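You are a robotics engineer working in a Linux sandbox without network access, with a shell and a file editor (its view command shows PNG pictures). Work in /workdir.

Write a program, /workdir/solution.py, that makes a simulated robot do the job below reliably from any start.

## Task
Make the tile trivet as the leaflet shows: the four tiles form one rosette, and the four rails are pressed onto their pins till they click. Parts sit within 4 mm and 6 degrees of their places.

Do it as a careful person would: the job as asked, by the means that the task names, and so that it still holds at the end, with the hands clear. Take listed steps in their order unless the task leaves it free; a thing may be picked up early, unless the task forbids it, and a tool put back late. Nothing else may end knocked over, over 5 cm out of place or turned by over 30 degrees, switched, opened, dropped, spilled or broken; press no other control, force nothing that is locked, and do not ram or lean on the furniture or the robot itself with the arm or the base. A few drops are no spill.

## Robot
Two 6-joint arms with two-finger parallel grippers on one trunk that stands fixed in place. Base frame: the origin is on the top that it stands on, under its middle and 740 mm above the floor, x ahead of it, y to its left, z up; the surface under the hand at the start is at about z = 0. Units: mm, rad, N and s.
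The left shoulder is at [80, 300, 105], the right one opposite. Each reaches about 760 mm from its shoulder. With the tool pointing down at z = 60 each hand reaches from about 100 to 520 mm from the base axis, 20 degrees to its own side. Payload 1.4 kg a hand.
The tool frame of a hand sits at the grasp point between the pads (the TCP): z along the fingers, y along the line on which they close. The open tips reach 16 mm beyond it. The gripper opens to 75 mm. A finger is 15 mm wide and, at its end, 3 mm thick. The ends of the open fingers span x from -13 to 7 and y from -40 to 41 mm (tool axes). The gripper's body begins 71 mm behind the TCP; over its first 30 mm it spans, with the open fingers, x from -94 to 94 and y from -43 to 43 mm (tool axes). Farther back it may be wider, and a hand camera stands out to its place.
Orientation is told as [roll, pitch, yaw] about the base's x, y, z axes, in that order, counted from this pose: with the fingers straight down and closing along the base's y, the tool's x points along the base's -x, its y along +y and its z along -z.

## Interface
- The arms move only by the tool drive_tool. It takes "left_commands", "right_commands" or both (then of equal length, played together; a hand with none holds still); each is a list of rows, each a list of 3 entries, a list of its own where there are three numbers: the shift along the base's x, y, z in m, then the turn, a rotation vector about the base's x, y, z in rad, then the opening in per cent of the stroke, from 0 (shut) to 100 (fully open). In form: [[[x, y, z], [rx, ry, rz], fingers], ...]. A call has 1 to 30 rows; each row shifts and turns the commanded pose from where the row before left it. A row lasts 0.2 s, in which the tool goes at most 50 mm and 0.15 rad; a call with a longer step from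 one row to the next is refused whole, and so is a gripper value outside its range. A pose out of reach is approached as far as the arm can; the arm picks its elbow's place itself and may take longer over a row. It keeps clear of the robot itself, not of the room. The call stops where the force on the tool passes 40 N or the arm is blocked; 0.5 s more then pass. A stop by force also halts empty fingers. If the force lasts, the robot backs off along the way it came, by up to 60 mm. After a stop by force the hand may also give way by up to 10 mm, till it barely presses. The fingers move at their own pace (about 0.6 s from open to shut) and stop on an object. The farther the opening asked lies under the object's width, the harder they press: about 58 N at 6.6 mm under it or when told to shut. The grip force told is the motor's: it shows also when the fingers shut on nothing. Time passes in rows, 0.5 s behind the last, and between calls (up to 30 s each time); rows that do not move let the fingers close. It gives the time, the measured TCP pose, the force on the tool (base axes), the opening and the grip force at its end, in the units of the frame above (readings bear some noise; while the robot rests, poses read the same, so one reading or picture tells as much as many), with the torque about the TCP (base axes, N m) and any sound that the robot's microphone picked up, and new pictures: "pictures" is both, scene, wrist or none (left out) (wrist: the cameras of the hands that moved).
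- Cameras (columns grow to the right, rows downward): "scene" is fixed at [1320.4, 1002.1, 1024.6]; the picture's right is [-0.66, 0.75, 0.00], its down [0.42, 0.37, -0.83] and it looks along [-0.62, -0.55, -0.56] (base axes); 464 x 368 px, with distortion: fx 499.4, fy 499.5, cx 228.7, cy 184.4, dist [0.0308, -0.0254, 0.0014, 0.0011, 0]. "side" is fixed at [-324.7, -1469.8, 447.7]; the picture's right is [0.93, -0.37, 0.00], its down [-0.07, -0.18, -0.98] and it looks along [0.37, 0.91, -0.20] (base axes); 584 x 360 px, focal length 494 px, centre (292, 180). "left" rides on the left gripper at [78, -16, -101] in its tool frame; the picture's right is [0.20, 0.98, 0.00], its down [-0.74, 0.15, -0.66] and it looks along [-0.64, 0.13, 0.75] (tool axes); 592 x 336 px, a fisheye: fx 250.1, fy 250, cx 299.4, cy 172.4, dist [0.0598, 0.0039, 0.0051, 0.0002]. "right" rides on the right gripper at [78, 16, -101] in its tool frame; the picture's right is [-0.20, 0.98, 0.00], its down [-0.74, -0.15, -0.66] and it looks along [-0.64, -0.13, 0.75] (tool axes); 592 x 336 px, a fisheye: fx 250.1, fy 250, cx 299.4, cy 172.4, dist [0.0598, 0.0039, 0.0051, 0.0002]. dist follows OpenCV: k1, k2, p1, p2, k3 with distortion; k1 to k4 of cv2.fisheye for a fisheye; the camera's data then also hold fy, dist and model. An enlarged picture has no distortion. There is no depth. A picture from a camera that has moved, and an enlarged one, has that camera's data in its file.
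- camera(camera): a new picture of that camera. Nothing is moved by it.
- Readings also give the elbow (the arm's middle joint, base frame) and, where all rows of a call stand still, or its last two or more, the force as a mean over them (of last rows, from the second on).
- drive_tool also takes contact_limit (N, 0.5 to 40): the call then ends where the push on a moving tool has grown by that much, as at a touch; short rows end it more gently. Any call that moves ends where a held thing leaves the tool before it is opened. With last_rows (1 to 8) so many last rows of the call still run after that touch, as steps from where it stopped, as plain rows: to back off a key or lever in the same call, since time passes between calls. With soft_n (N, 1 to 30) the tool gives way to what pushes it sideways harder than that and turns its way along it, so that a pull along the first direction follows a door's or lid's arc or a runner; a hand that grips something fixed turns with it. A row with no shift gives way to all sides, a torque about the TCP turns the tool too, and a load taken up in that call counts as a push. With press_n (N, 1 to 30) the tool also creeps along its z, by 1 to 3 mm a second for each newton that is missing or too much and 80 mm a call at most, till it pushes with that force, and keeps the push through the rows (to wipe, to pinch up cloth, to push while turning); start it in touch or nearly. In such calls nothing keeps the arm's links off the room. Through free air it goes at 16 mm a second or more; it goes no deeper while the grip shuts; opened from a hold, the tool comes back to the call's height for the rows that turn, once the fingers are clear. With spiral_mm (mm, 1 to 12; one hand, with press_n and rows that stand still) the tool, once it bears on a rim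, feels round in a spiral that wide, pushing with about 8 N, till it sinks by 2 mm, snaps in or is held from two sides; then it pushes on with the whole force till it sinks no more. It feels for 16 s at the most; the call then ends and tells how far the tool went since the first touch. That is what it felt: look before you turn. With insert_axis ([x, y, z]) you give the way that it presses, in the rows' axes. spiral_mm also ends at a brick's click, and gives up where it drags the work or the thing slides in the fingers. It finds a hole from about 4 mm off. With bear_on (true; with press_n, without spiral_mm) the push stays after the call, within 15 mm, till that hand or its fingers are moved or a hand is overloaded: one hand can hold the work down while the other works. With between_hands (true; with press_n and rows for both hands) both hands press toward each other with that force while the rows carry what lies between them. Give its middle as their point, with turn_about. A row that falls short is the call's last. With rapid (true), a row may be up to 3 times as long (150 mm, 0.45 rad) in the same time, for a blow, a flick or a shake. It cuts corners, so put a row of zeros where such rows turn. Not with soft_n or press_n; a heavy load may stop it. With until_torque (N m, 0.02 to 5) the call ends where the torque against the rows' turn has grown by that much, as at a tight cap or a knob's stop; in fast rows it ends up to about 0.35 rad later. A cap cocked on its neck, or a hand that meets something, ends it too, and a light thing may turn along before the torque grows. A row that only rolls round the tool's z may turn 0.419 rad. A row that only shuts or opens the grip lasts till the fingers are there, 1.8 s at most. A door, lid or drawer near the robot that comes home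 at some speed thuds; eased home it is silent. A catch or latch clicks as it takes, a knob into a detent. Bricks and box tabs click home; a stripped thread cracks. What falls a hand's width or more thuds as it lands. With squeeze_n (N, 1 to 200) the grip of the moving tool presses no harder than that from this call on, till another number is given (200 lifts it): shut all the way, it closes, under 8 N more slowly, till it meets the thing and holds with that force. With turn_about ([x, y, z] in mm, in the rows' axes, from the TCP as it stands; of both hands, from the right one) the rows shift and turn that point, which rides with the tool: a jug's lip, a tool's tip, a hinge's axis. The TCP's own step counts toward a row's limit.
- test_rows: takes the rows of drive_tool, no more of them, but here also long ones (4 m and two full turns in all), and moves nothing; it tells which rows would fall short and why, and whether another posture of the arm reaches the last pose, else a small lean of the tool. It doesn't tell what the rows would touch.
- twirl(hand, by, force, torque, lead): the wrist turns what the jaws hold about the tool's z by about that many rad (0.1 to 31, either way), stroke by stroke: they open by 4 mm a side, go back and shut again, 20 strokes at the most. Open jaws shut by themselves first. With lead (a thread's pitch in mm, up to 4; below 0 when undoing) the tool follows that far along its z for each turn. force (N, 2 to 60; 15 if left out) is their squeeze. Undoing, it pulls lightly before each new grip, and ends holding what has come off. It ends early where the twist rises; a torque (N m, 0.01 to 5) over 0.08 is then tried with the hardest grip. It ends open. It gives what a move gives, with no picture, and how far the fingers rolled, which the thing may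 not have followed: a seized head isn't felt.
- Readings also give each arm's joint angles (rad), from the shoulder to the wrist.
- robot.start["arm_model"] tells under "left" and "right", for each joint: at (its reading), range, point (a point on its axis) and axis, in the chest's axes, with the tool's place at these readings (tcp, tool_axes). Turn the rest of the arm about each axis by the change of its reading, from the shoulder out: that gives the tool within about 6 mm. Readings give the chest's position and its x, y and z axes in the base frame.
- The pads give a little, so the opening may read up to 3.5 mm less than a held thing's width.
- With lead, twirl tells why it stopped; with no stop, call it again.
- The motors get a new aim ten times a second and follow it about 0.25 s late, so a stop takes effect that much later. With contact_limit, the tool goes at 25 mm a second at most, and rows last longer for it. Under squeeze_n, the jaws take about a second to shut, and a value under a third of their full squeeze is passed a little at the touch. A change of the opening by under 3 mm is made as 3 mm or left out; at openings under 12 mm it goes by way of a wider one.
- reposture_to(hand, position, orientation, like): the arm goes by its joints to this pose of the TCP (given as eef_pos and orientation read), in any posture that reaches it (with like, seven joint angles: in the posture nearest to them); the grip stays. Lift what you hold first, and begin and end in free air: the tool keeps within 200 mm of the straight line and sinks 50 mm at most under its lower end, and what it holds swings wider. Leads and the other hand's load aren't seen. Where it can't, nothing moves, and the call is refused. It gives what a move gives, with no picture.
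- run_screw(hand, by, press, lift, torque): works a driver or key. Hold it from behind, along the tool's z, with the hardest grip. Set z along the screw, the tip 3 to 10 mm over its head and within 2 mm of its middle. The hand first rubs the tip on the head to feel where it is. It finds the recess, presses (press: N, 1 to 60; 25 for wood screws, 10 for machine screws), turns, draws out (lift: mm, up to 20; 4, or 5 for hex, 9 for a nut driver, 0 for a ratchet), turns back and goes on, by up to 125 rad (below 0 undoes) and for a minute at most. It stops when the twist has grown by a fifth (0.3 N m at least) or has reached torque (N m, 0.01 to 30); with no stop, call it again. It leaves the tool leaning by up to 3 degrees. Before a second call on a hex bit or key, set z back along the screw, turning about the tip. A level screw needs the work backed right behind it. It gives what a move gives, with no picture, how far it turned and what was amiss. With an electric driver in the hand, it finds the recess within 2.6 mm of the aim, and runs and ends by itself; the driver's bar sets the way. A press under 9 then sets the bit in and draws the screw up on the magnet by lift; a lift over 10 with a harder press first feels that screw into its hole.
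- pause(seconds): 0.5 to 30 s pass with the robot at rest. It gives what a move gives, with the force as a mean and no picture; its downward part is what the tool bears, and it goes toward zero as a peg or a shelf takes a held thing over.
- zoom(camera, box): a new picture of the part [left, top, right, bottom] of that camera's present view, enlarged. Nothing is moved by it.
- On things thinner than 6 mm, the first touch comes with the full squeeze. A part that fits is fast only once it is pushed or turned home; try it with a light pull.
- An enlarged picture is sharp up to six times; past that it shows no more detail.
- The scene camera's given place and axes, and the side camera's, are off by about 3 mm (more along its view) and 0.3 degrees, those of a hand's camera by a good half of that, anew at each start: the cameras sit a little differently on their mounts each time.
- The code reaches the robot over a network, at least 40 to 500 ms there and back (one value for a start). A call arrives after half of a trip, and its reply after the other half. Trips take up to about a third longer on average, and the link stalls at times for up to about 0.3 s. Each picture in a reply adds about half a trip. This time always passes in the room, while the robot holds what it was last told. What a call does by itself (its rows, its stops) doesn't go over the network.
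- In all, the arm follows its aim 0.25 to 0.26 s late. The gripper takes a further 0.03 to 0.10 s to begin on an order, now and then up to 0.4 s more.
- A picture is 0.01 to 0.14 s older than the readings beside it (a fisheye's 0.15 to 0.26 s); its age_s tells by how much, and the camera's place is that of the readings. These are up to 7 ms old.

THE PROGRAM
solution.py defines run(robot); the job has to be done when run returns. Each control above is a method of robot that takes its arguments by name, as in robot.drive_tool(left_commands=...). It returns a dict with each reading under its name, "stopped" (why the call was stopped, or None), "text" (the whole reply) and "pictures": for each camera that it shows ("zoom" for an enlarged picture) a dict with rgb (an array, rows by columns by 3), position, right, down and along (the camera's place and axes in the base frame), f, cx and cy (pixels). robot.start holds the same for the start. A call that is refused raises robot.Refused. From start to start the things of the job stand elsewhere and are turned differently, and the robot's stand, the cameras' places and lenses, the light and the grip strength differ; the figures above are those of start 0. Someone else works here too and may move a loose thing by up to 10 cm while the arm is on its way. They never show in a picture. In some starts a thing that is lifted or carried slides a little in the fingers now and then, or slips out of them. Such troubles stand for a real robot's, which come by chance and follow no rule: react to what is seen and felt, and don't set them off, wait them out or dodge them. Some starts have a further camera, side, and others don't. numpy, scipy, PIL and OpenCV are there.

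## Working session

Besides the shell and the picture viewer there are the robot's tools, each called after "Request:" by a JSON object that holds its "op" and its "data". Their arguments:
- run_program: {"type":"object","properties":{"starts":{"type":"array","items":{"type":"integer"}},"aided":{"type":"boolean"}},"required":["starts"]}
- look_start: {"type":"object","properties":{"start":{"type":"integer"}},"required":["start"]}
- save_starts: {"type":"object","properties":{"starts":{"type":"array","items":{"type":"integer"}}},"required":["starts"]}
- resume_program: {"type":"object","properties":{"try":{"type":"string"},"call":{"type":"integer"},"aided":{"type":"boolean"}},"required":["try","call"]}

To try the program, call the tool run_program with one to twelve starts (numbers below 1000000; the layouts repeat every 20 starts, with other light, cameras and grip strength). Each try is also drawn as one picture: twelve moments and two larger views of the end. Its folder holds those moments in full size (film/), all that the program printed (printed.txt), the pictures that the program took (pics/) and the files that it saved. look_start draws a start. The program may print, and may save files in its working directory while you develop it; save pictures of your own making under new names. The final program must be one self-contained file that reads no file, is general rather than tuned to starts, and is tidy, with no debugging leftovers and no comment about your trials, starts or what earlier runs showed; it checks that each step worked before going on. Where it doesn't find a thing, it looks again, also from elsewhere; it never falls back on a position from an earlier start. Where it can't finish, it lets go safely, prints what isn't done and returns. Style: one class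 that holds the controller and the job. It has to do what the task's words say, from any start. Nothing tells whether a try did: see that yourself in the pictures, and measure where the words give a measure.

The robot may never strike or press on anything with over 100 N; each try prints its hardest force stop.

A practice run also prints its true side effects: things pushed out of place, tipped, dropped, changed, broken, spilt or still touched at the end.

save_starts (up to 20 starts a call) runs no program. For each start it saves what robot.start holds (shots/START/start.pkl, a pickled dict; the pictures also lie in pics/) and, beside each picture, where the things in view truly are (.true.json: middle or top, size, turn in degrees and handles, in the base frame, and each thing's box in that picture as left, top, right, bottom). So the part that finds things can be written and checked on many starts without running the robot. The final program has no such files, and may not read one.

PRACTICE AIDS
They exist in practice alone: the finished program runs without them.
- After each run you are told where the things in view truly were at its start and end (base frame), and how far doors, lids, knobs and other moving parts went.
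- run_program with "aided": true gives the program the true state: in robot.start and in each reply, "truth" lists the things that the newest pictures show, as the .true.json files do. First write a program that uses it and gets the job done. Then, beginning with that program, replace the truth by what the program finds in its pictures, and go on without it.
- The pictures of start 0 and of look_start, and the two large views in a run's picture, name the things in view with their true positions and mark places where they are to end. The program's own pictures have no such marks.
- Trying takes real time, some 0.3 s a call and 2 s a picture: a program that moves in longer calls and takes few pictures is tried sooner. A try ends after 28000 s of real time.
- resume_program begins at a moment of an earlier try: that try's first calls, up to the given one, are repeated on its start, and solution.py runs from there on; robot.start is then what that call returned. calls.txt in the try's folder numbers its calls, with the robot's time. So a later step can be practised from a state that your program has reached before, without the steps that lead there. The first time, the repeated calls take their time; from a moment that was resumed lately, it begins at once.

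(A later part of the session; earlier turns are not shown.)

Request:
{"op": "run_program", "data": {"starts": [1008,1010,1012,1013,1014,1015,1016,1017,1018,1019]}}

```text
start 1008: the program ran to its end; ended at 414 s after 299 calls; force stops 0; side effects: none; picture: runs/029_start1008/film.png
truly, at the start (base frame, mm): trivet base middle [364.0, 118.0, 11.0], turned 110.0 degrees; patterned tile middle [207.0, 482.0, 5.0], turned 104.0 degrees; patterned tile middle [195.0, 364.0, 5.0], turned 176.0 degrees; patterned tile middle [473.0, 389.0, 10.0], turned 79.0 degrees; patterned tile middle [428.0, 317.0, 15.0], turned -13.0 degrees; long rail middle [412.0, -139.0, 17.0], turned 87.0 degrees; short rail middle [304.0, -115.0, 17.0], turned 2.0 degrees; long rail middle [361.0, -114.0, 17.0], turned -88.0 degrees; short rail middle [192.0, -147.0, 15.0], turned 87.0 degrees; rail board middle [333.0, -115.0, 5.0], turned -88.0 degrees; jar carrier middle [575.0, -213.0, 16.0], turned -90.0 degrees; tile board middle [346.0, 394.0, 5.0], turned -96.0 degrees
truly, at the end (base frame, mm): trivet base middle [364.0, 118.0, 11.0], turned 110.0 degrees; patterned tile middle [402.0, 103.0, 16.0], turned -70.0 degrees; patterned tile middle [327.0, 137.0, 16.0], turned 110.0 degrees; patterned tile middle [382.0, 157.0, 16.0], turned 20.0 degrees; patterned tile middle [347.0, 82.0, 16.0], turned -160.0 degrees; long rail middle [298.0, 93.0, 18.0], turned 110.0 degrees; short rail middle [388.0, 52.0, 18.0], turned 111.0 degrees; long rail middle [430.0, 142.0, 18.0], turned -70.0 degrees; short rail middle [340.0, 184.0, 18.0], turned -70.0 degrees; tile board middle [346.0, 394.0, 5.0], turned -96.0 degrees; rail board middle [333.0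, -115.0, 5.0], turned -88.0 degrees; jar carrier middle [575.0, -213.0, 16.0], turned -90.0 degrees
The trivet is assembled.

start 1010: the program ran to its end; ended at 522 s after 348 calls; force stops 0; side effects: none; picture: runs/029_start1010/film.png
truly, at the start (base frame, mm): trivet base middle [374.0, 148.0, 11.0], turned 176.0 degrees; patterned tile middle [121.0, 455.0, 5.0], turned -178.0 degrees; patterned tile middle [276.0, 409.0, 15.0], turned -176.0 degrees; patterned tile middle [443.0, 476.0, 12.0], turned -92.0 degrees; patterned tile middle [365.0, 347.0, 15.0], turned 13.0 degrees; long rail middle [417.0, -123.0, 17.0], turned -89.0 degrees; short rail middle [348.0, -222.0, 17.0], turned -24.0 degrees; long rail middle [374.0, -64.0, 17.0], turned 86.0 degrees; short rail middle [208.0, -151.0, 17.0], turned -29.0 degrees; tile board middle [332.0, 397.0, 5.0], turned -89.0 degrees; rail board middle [332.0, -125.0, 5.0], turned -89.0 degrees; jar carrier middle [575.0, -213.0, 16.0], turned -90.0 degrees; trivet leaflet middle [594.0, 122.0, 133.0], turned -91.0 degrees
truly, at the end (base frame, mm): trivet base middle [374.0, 148.0, 11.0], turned 176.0 degrees; patterned tile middle [348.0, 178.0, 16.0], turned 86.0 degrees; patterned tile middle [344.0, 120.0, 16.0], turned 176.0 degrees; patterned tile middle [402.0, 116.0, 16.0], turned -94.0 degrees; patterned tile middle [406.0, 174.0, 16.0], turned -4.0 degrees; long rail middle [368.0, 78.0, 18.0], turned -4.0 degrees; short rail middle [303.0, 153.0, 18.0], turned -4.0 degrees; long rail middle [379.0, 218.0, 18.0], turned 176.0 degrees; short rail middle [444.0, 143.0, 18.0], turned -4.0 degrees; tile board middle [332.0, 397.0, 5.0], turned -89.0 degrees;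 rail board middle [332.0, -125.0, 5.0], turned -89.0 degrees
Setback: the tile isn't where it was
The trivet is assembled.

start 1012: the program ran to its end; ended at 612 s after 337 calls; force stops 0; side effects: none; picture: runs/029_start1012/film.png
truly, at the start (base frame, mm): trivet base middle [281.0, 62.0, 11.0], turned -111.0 degrees; patterned tile middle [280.0, 415.0, 15.0], turned 177.0 degrees; patterned tile middle [206.0, 227.0, 10.0], turned -104.0 degrees; patterned tile middle [464.0, 414.0, 11.0], turned 72.0 degrees; patterned tile middle [403.0, 239.0, 15.0], turned 166.0 degrees; long rail middle [400.0, -261.0, 17.0], turned -110.0 degrees; short rail middle [210.0, -99.0, 17.0], turned 84.0 degrees; long rail middle [338.0, -203.0, 17.0], turned -96.0 degrees; short rail middle [163.0, -195.0, 14.0], turned 46.0 degrees; tile board middle [335.0, 327.0, 5.0], turned -90.0 degrees; rail board middle [310.0, -200.0, 5.0], turned -96.0 degrees; jar carrier middle [575.0, -263.0, 16.0], turned -90.0 degrees; trivet leaflet middle [600.0, 107.0, 133.0], turned -89.0 degrees
truly, at the end (base frame, mm): trivet base middle [281.0, 62.0, 11.0], turned -111.0 degrees; patterned tile middle [266.0, 100.0, 16.0], turned 70.0 degrees; patterned tile middle [300.0, 24.0, 16.0], turned -110.0 degrees; patterned tile middle [320.0, 79.0, 16.0], turned -20.0 degrees; patterned tile middle [244.0, 46.0, 16.0], turned 160.0 degrees; long rail middle [347.0, 37.0, 18.0], turned -110.0 degrees; short rail middle [306.0, 128.0, 18.0], turned 69.0 degrees; long rail middle [215.0, 87.0, 18.0], turned -110.0 degrees; short rail middle [256.0, -4.0, 18.0], turned 69.0 degrees; tile board middle [335.0, 327.0, 5.0], turned -90.0 degrees; rail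 board middle [310.0, -200.0, 5.0], turned -96.0 degrees; jar carrier middle [575.0, -263.0, 16.0], turned -90.0 degrees
Setback: the short rail isn't between the fingers as it should be
The trivet is assembled.

start 1013: the program ran to its end; ended at 456 s after 295 calls; force stops 0; side effects: none; picture: runs/029_start1013/film.png
truly, at the start (base frame, mm): trivet base middle [377.0, -48.0, 11.0], turned 16.0 degrees; patterned tile middle [197.0, 232.0, 15.0], turned 134.0 degrees; patterned tile middle [202.0, 123.0, 11.0], turned 122.0 degrees; patterned tile middle [315.0, 224.0, 15.0], turned 150.0 degrees; patterned tile middle [420.0, 138.0, 14.0], turned 26.0 degrees; long rail middle [413.0, -300.0, 17.0], turned -89.0 degrees; short rail middle [314.0, -378.0, 17.0], turned -172.0 degrees; long rail middle [356.0, -302.0, 17.0], turned -89.0 degrees; short rail middle [214.0, -320.0, 17.0], turned 34.0 degrees; rail board middle [328.0, -303.0, 5.0], turned -89.0 degrees; tile board middle [306.0, 214.0, 5.0], turned -72.0 degrees; jar carrier middle [575.0, -363.0, 16.0], turned -90.0 degrees; trivet leaflet middle [596.0, -16.0, 133.0], turned -91.0 degrees; lid board middle [535.0, -223.0, -254.0], turned -90.0 degrees
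truly, at the end (base frame, mm): trivet base middle [377.0, -48.0, 11.0], turned 16.0 degrees; patterned tile middle [415.0, -68.0, 16.0], turned -74.0 degrees; patterned tile middle [342.0, -30.0, 16.0], turned 107.0 degrees; patterned tile middle [359.0, -85.0, 16.0], turned -163.0 degrees; patterned tile middle [398.0, -12.0, 16.0], turned 17.0 degrees; long rail middle [358.0, 20.0, 18.0], turned -164.0 degrees; short rail middle [310.0, -68.0, 18.0], turned -164.0 degrees; long rail middle [397.0, -115.0, 18.0], turned -163.0 degrees; short rail middle [445.0, -28.0, 18.0], turned 16.0 degrees; rail board middle [328.0, -303.0, 5.0], turned -89.0 degrees; tile board middle [306.0, 214.0, 5.0], turned -72.0 degrees; jar carrier middle [575.0, -363.0, 16.0], turned -90.0 degrees
The trivet is assembled.

start 1014: the program ran to its end; ended at 487 s after 332 calls; force stops 0; side effects: none; picture: runs/029_start1014/film.png
truly, at the start (base frame, mm): trivet base middle [378.0, 119.0, 11.0], turned -9.0 degrees; patterned tile middle [317.0, 422.0, 15.0], turned 179.0 degrees; patterned tile middle [292.0, 311.0, 15.0], turned 11.0 degrees; patterned tile middle [202.0, 313.0, 5.0], turned -173.0 degrees; patterned tile middle [430.0, 298.0, 15.0], turned -18.0 degrees; long rail middle [426.0, -159.0, 17.0], turned 78.0 degrees; short rail middle [204.0, -57.0, 17.0], turned 54.0 degrees; long rail middle [296.0, -198.0, 17.0], turned 104.0 degrees; short rail middle [203.0, -206.0, 17.0], turned 31.0 degrees; tile board middle [343.0, 400.0, 5.0], turned -92.0 degrees; rail board middle [326.0, -147.0, 5.0], turned -89.0 degrees; jar carrier middle [575.0, -213.0, 16.0], turned -90.0 degrees; trivet leaflet middle [598.0, 126.0, 133.0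], turned -90.0 degrees
truly, at the end (base frame, mm): trivet base middle [378.0, 118.0, 11.0], turned -9.0 degrees; patterned tile middle [355.0, 150.0, 16.0], turned 81.0 degrees; patterned tile middle [404.0, 84.0, 16.0], turned -98.0 degrees; patterned tile middle [346.0, 92.0, 16.0], turned 171.0 degrees; patterned tile middle [413.0, 142.0, 16.0], turned -9.0 degrees; long rail middle [368.0, 49.0, 18.0], turned -9.0 degrees; short rail middle [448.0, 108.0, 18.0], turned 171.0 degrees; long rail middle [389.0, 188.0, 18.0], turned 171.0 degrees; short rail middle [309.0, 129.0, 18.0], turned -9.0 degrees; tile board middle [343.0, 400.0, 5.0], turned -92.0 degrees; rail board middle [326.0, -147.0, 5.0], turned -89.0 degrees; jar carrier middle [575.0, -213.0, 16.0], turned -90.0 degrees
Setback: the tile isn't where it was
The trivet is assembled.

start 1015: the program ran to its end; ended at 2131 s after 996 calls; force stops 0; side effects: none; picture: runs/029_start1015/film.png
truly, at the start (base frame, mm): trivet base middle [326.0, 141.0, 11.0], turned -169.0 degrees; patterned tile middle [290.0, 293.0, 15.0], turned 80.0 degrees; patterned tile middle [403.0, 329.0, 15.0], turned 0.0 degrees; patterned tile middle [370.0, 440.0, 15.0], turned 5.0 degrees; patterned tile middle [219.0, 429.0, 10.0], turned -146.0 degrees; long rail middle [214.0, -67.0, 17.0], turned 104.0 degrees; short rail middle [350.0, -43.0, 17.0], turned 106.0 degrees; long rail middle [386.0, -155.0, 17.0], turned 50.0 degrees; short rail middle [171.0, -176.0, 14.0], turned 92.0 degrees; tile board middle [356.0, 361.0, 5.0], turned -89.0 degrees; trivet leaflet middle [578.0, 170.0, 133.0], turned -88.0 degrees; jar carrier middle [575.0, -213.0, 16.0], turned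 -90.0 degrees; rail board middle [323.0, -117.0, 5.0], turned -88.0 degrees
truly, at the end (base frame, mm): trivet base middle [326.0, 141.0, 11.0], turned -169.0 degrees; patterned tile middle [303.0, 106.0, 16.0], turned -168.0 degrees; patterned tile middle [362.0, 118.0, 16.0], turned -79.0 degrees; patterned tile middle [350.0, 174.0, 16.0], turned 12.0 degrees; patterned tile middle [293.0, 164.0, 16.0], turned 102.0 degrees; long rail middle [214.0, -67.0, 17.0], turned 104.0 degrees; short rail middle [395.0, 155.0, 18.0], turned -168.0 degrees; long rail middle [340.0, 72.0, 18.0], turned 11.0 degrees; short rail middle [338.0, -79.0, 21.0], turned 118.0 degrees; tile board middle [356.0, 361.0, 5.0], turned -89.0 degrees; rail board middle [323.0, -117.0, 5.0], turned -88.0 degrees
Setback: the short rail isn't between the fingers as it should be
Setback: the short rail isn't where it was
Setback: the fingers don't get down beside the short rail
Setback: the short rail doesn't click
Setback: the short rail isn't where it was
Setback: the short rail isn't where it was
Setback: the short rail doesn't click
Setback: the short rail isn't between the fingers as it should be
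Not done, not in place: short rail, long rail

start 1016: the program ran to its end; ended at 532 s after 325 calls; force stops 0; side effects: none; picture: runs/029_start1016/film.png
truly, at the start (base frame, mm): trivet base middle [319.0, -16.0, 11.0], turned 89.0 degrees; patterned tile middle [196.0, 281.0, 10.0], turned 63.0 degrees; patterned tile middle [263.0, 167.0, 14.0], turned 37.0 degrees; patterned tile middle [364.0, 365.0, 15.0], turned -98.0 degrees; patterned tile middle [364.0, 212.0, 15.0], turned -35.0 degrees; long rail middle [409.0, -260.0, 17.0], turned -92.0 degrees; short rail middle [306.0, -220.0, 17.0], turned -1.0 degrees; long rail middle [363.0, -220.0, 17.0], turned -91.0 degrees; short rail middle [214.0, -223.0, 17.0], turned -178.0 degrees; tile board middle [333.0, 278.0, 5.0], turned -87.0 degrees; rail board middle [335.0, -220.0, 5.0], turned -91.0 degrees; jar carrier middle [575.0, -313.0, 16.0], turned -90.0 degrees; trivet leaflet middle [586.0, 14.0, 133.0], turned -90.0 degrees; hoop board middle [215.0, -263.0, -260.0], turned -90.0 degrees
truly, at the end (base frame, mm): trivet base middle [319.0, -16.0, 11.0], turned 89.0 degrees; patterned tile middle [349.0, -45.0, 16.0], turned -92.0 degrees; patterned tile middle [350.0, 14.0, 16.0], turned -1.0 degrees; patterned tile middle [292.0, 15.0, 16.0], turned 89.0 degrees; patterned tile middle [291.0, -44.0, 16.0], turned 178.0 degrees; long rail middle [249.0, -15.0, 18.0], turned -91.0 degrees; short rail middle [320.0, 55.0, 18.0], turned -91.0 degrees; long rail middle [390.0, -17.0, 18.0], turned -91.0 degrees; short rail middle [318.0, -86.0, 18.0], turned 88.0 degrees; tile board middle [333.0, 278.0, 5.0], turned -87.0 degrees; rail board middle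 [335.0, -220.0, 5.0], turned -91.0 degrees; jar carrier middle [575.0, -313.0, 16.0], turned -90.0 degrees
The trivet is assembled.

start 1017: the program ran to its end; ended at 559 s after 340 calls; force stops 0; side effects: none; picture: runs/029_start1017/film.png
truly, at the start (base frame, mm): trivet base middle [245.0, 104.0, 11.0], turned -91.0 degrees; patterned tile middle [465.0, 428.0, 5.0], turned 82.0 degrees; patterned tile middle [294.0, 260.0, 15.0], turned 11.0 degrees; patterned tile middle [222.0, 429.0, 15.0], turned 53.0 degrees; patterned tile middle [201.0, 324.0, 10.0], turned -99.0 degrees; long rail middle [420.0, -173.0, 17.0], turned -90.0 degrees; short rail middle [296.0, -110.0, 17.0], turned 172.0 degrees; long rail middle [363.0, -173.0, 17.0], turned -90.0 degrees; short rail middle [162.0, -194.0, 7.0], turned -28.0 degrees; tile board middle [330.0, 338.0, 5.0], turned -86.0 degrees; rail board middle [335.0, -173.0, 5.0], turned -90.0 degrees; jar carrier middle [575.0, -263.0, 16.0], turned -90.0 degrees; trivet leaflet middle [584.0, 91.0, 133.0], turned -88.0 degrees
truly, at the end (base frame, mm): trivet base middle [245.0, 104.0, 11.0], turned -91.0 degrees; patterned tile middle [275.0, 134.0, 16.0], turned -1.0 degrees; patterned tile middle [275.0, 76.0, 16.0], turned -91.0 degrees; patterned tile middle [217.0, 76.0, 16.0], turned 179.0 degrees; patterned tile middle [217.0, 135.0, 16.0], turned 89.0 degrees; long rail middle [174.0, 105.0, 18.0], turned -91.0 degrees; short rail middle [244.0, 34.0, 18.0], turned 89.0 degrees; long rail middle [315.0, 104.0, 18.0], turned -91.0 degrees; short rail middle [246.0, 175.0, 18.0], turned 89.0 degrees; tile board middle [330.0, 338.0, 5.0], turned -86.0 degrees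; rail board middle [335.0, -173.0, 5.0], turned -90.0 degrees; jar carrier middle [575.0, -263.0, 16.0], turned -90.0 degrees
Setback: the long rail isn't where it was
The trivet is assembled.

start 1018: the program ran to its end; ended at 733 s after 448 calls; force stops 0; side effects: none; picture: runs/029_start1018/film.png
truly, at the start (base frame, mm): trivet base middle [345.0, -3.0, 11.0], turned 89.0 degrees; patterned tile middle [301.0, 342.0, 15.0], turned 115.0 degrees; patterned tile middle [225.0, 200.0, 13.0], turned 131.0 degrees; patterned tile middle [344.0, 215.0, 15.0], turned -75.0 degrees; patterned tile middle [444.0, 223.0, 14.0], turned -89.0 degrees; long rail middle [412.0, -233.0, 17.0], turned -84.0 degrees; short rail middle [299.0, -244.0, 17.0], turned 6.0 degrees; long rail middle [342.0, -278.0, 17.0], turned 99.0 degrees; short rail middle [172.0, -218.0, 13.0], turned -135.0 degrees; tile board middle [338.0, 261.0, 5.0], turned -90.0 degrees; rail board middle [328.0, -241.0, 5.0], turned -84.0 degrees; jar carrier middle [575.0, -313.0, 16.0], turned -90.0 degrees; trivet leaflet middle [595.0, 27.0, 133.0], turned -90.0 degrees; pressure plate middle [325.0, -351.0, -244.0], turned -90.0 degrees; brass washer middle [235.0, -353.0, -250.0], turned -90.0 degrees; lid board middle [535.0, -173.0, -254.0], turned -90.0 degrees
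truly, at the end (base frame, mm): trivet base middle [345.0, -3.0, 11.0], turned 89.0 degrees; patterned tile middle [376.0, 26.0, 16.0], turned -1.0 degrees; patterned tile middle [317.0, 28.0, 16.0], turned 89.0 degrees; patterned tile middle [375.0, -32.0, 16.0], turned -92.0 degrees; patterned tile middle [316.0, -31.0, 16.0], turned 179.0 degrees; long rail middle [415.0, -5.0, 18.0], turned -91.0 degrees; short rail middle [346.0, 67.0, 18.0], turned -91.0 degrees; long rail middle [274.0, -2.0, 18.0], turned 89.0 degrees; short rail middle [344.0, -74.0, 18.0], turned 89.0 degrees; tile board middle [338.0, 261.0, 5.0], turned -90.0 degrees; rail board middle [328.0, -241.0, 5.0], turned -84.0 degrees; jar carrier middle [575.0, -313.0, 16.0], turned -90.0 degrees; wing nut middle [170.0, -343.0, -238.0], turned -90.0 degrees; brass washer middle [235.0, -353.0, -250.0], turned -90.0 degrees; pressure plate middle [325.0, -351.0, -244.0], turned -90.0 degrees
Setback: the short rail isn't where it was
Setback: the fingers don't get down beside the short rail
The trivet is assembled.

start 1019: the program ran to its end; ended at 438 s after 306 calls; force stops 0; side effects: none; picture: runs/029_start1019/film.png
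truly, at the start (base frame, mm): trivet base middle [357.0, 52.0, 11.0], turned 94.0 degrees; patterned tile middle [299.0, 375.0, 13.0], turned -80.0 degrees; patterned tile middle [350.0, 233.0, 15.0], turned -98.0 degrees; patterned tile middle [453.0, 356.0, 11.0], turned 95.0 degrees; patterned tile middle [431.0, 203.0, 15.0], turned 3.0 degrees; long rail middle [411.0, -228.0, 17.0], turned -93.0 degrees; short rail middle [279.0, -132.0, 17.0], turned -166.0 degrees; long rail middle [354.0, -225.0, 17.0], turned -93.0 degrees; short rail middle [196.0, -240.0, 17.0], turned -62.0 degrees; tile board middle [339.0, 271.0, 5.0], turned -88.0 degrees; rail board middle [326.0, -224.0, 5.0], turned -93.0 degrees; jar carrier middle [575.0, -313.0, 16.0], turned -90.0 degrees; trivet leaflet middle [593.0, 33.0, 133.0], turned -92.0 degrees; oak stave middle [340.0, 350.0, -212.0], turned -90.0 degrees; tomato jar middle [475.0, 277.0, -214.0], turned -90.0 degrees; oak stave middle [340.0, 415.0, -212.0], turned -90.0 degrees
truly, at the end (base frame, mm): trivet base middle [357.0, 52.0, 11.0], turned 94.0 degrees; patterned tile middle [332.0, 21.0, 16.0], turned -176.0 degrees; patterned tile middle [327.0, 80.0, 16.0], turned 93.0 degrees; patterned tile middle [386.0, 84.0, 16.0], turned 4.0 degrees; patterned tile middle [390.0, 26.0, 16.0], turned -86.0 degrees; long rail middle [287.0, 47.0, 18.0], turned -86.0 degrees; short rail middle [362.0, -19.0, 18.0], turned 94.0 degrees; long rail middle [428.0, 56.0, 18.0], turned -86.0 degrees; short rail middle [353.0, 122.0, 18.0], turned 93.0 degrees; tile board middle [339.0, 271.0, 5.0], turned -88.0 degrees; rail board middle [326.0, -224.0, 5.0], turned -93.0 degrees; oak stave middle [275.0, 415.0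, -212.0], turned -90.0 degrees; oak stave middle [340.0, 415.0, -212.0], turned -90.0 degrees; oak stave middle [275.0, 350.0, -212.0], turned -90.0 degrees; jar carrier middle [575.0, -313.0, 16.0], turned -90.0 degrees; oak stave middle [340.0, 350.0, -212.0], turned -90.0 degrees
The trivet is assembled.
```

```bash
cd /workdir && ls runs | tail -15 && cat runs/029_start1015/printed.txt && ls runs/029_start1015 && cmp solution.py trivet.py && echo same
```

```text
028_start1005
028_start1006
028_start1007
028_start1009
028_start1011
029_start1008
029_start1010
029_start1012
029_start1013
029_start1014
029_start1015
029_start1016
029_start1017
029_start1018
029_start1019
Setback: the short rail isn't between the fingers as it should be
Setback: the short rail isn't where it was
Setback: the fingers don't get down beside the short rail
Setback: the short rail doesn't click
Setback: the short rail isn't where it was
Setback: the short rail isn't where it was
Setback: the short rail doesn't click
Setback: the short rail isn't between the fingers as it should be
Not done, not in place: short rail, long rail
calls.txt
film
film.png
pics
printed.txt
solution.py
same
```

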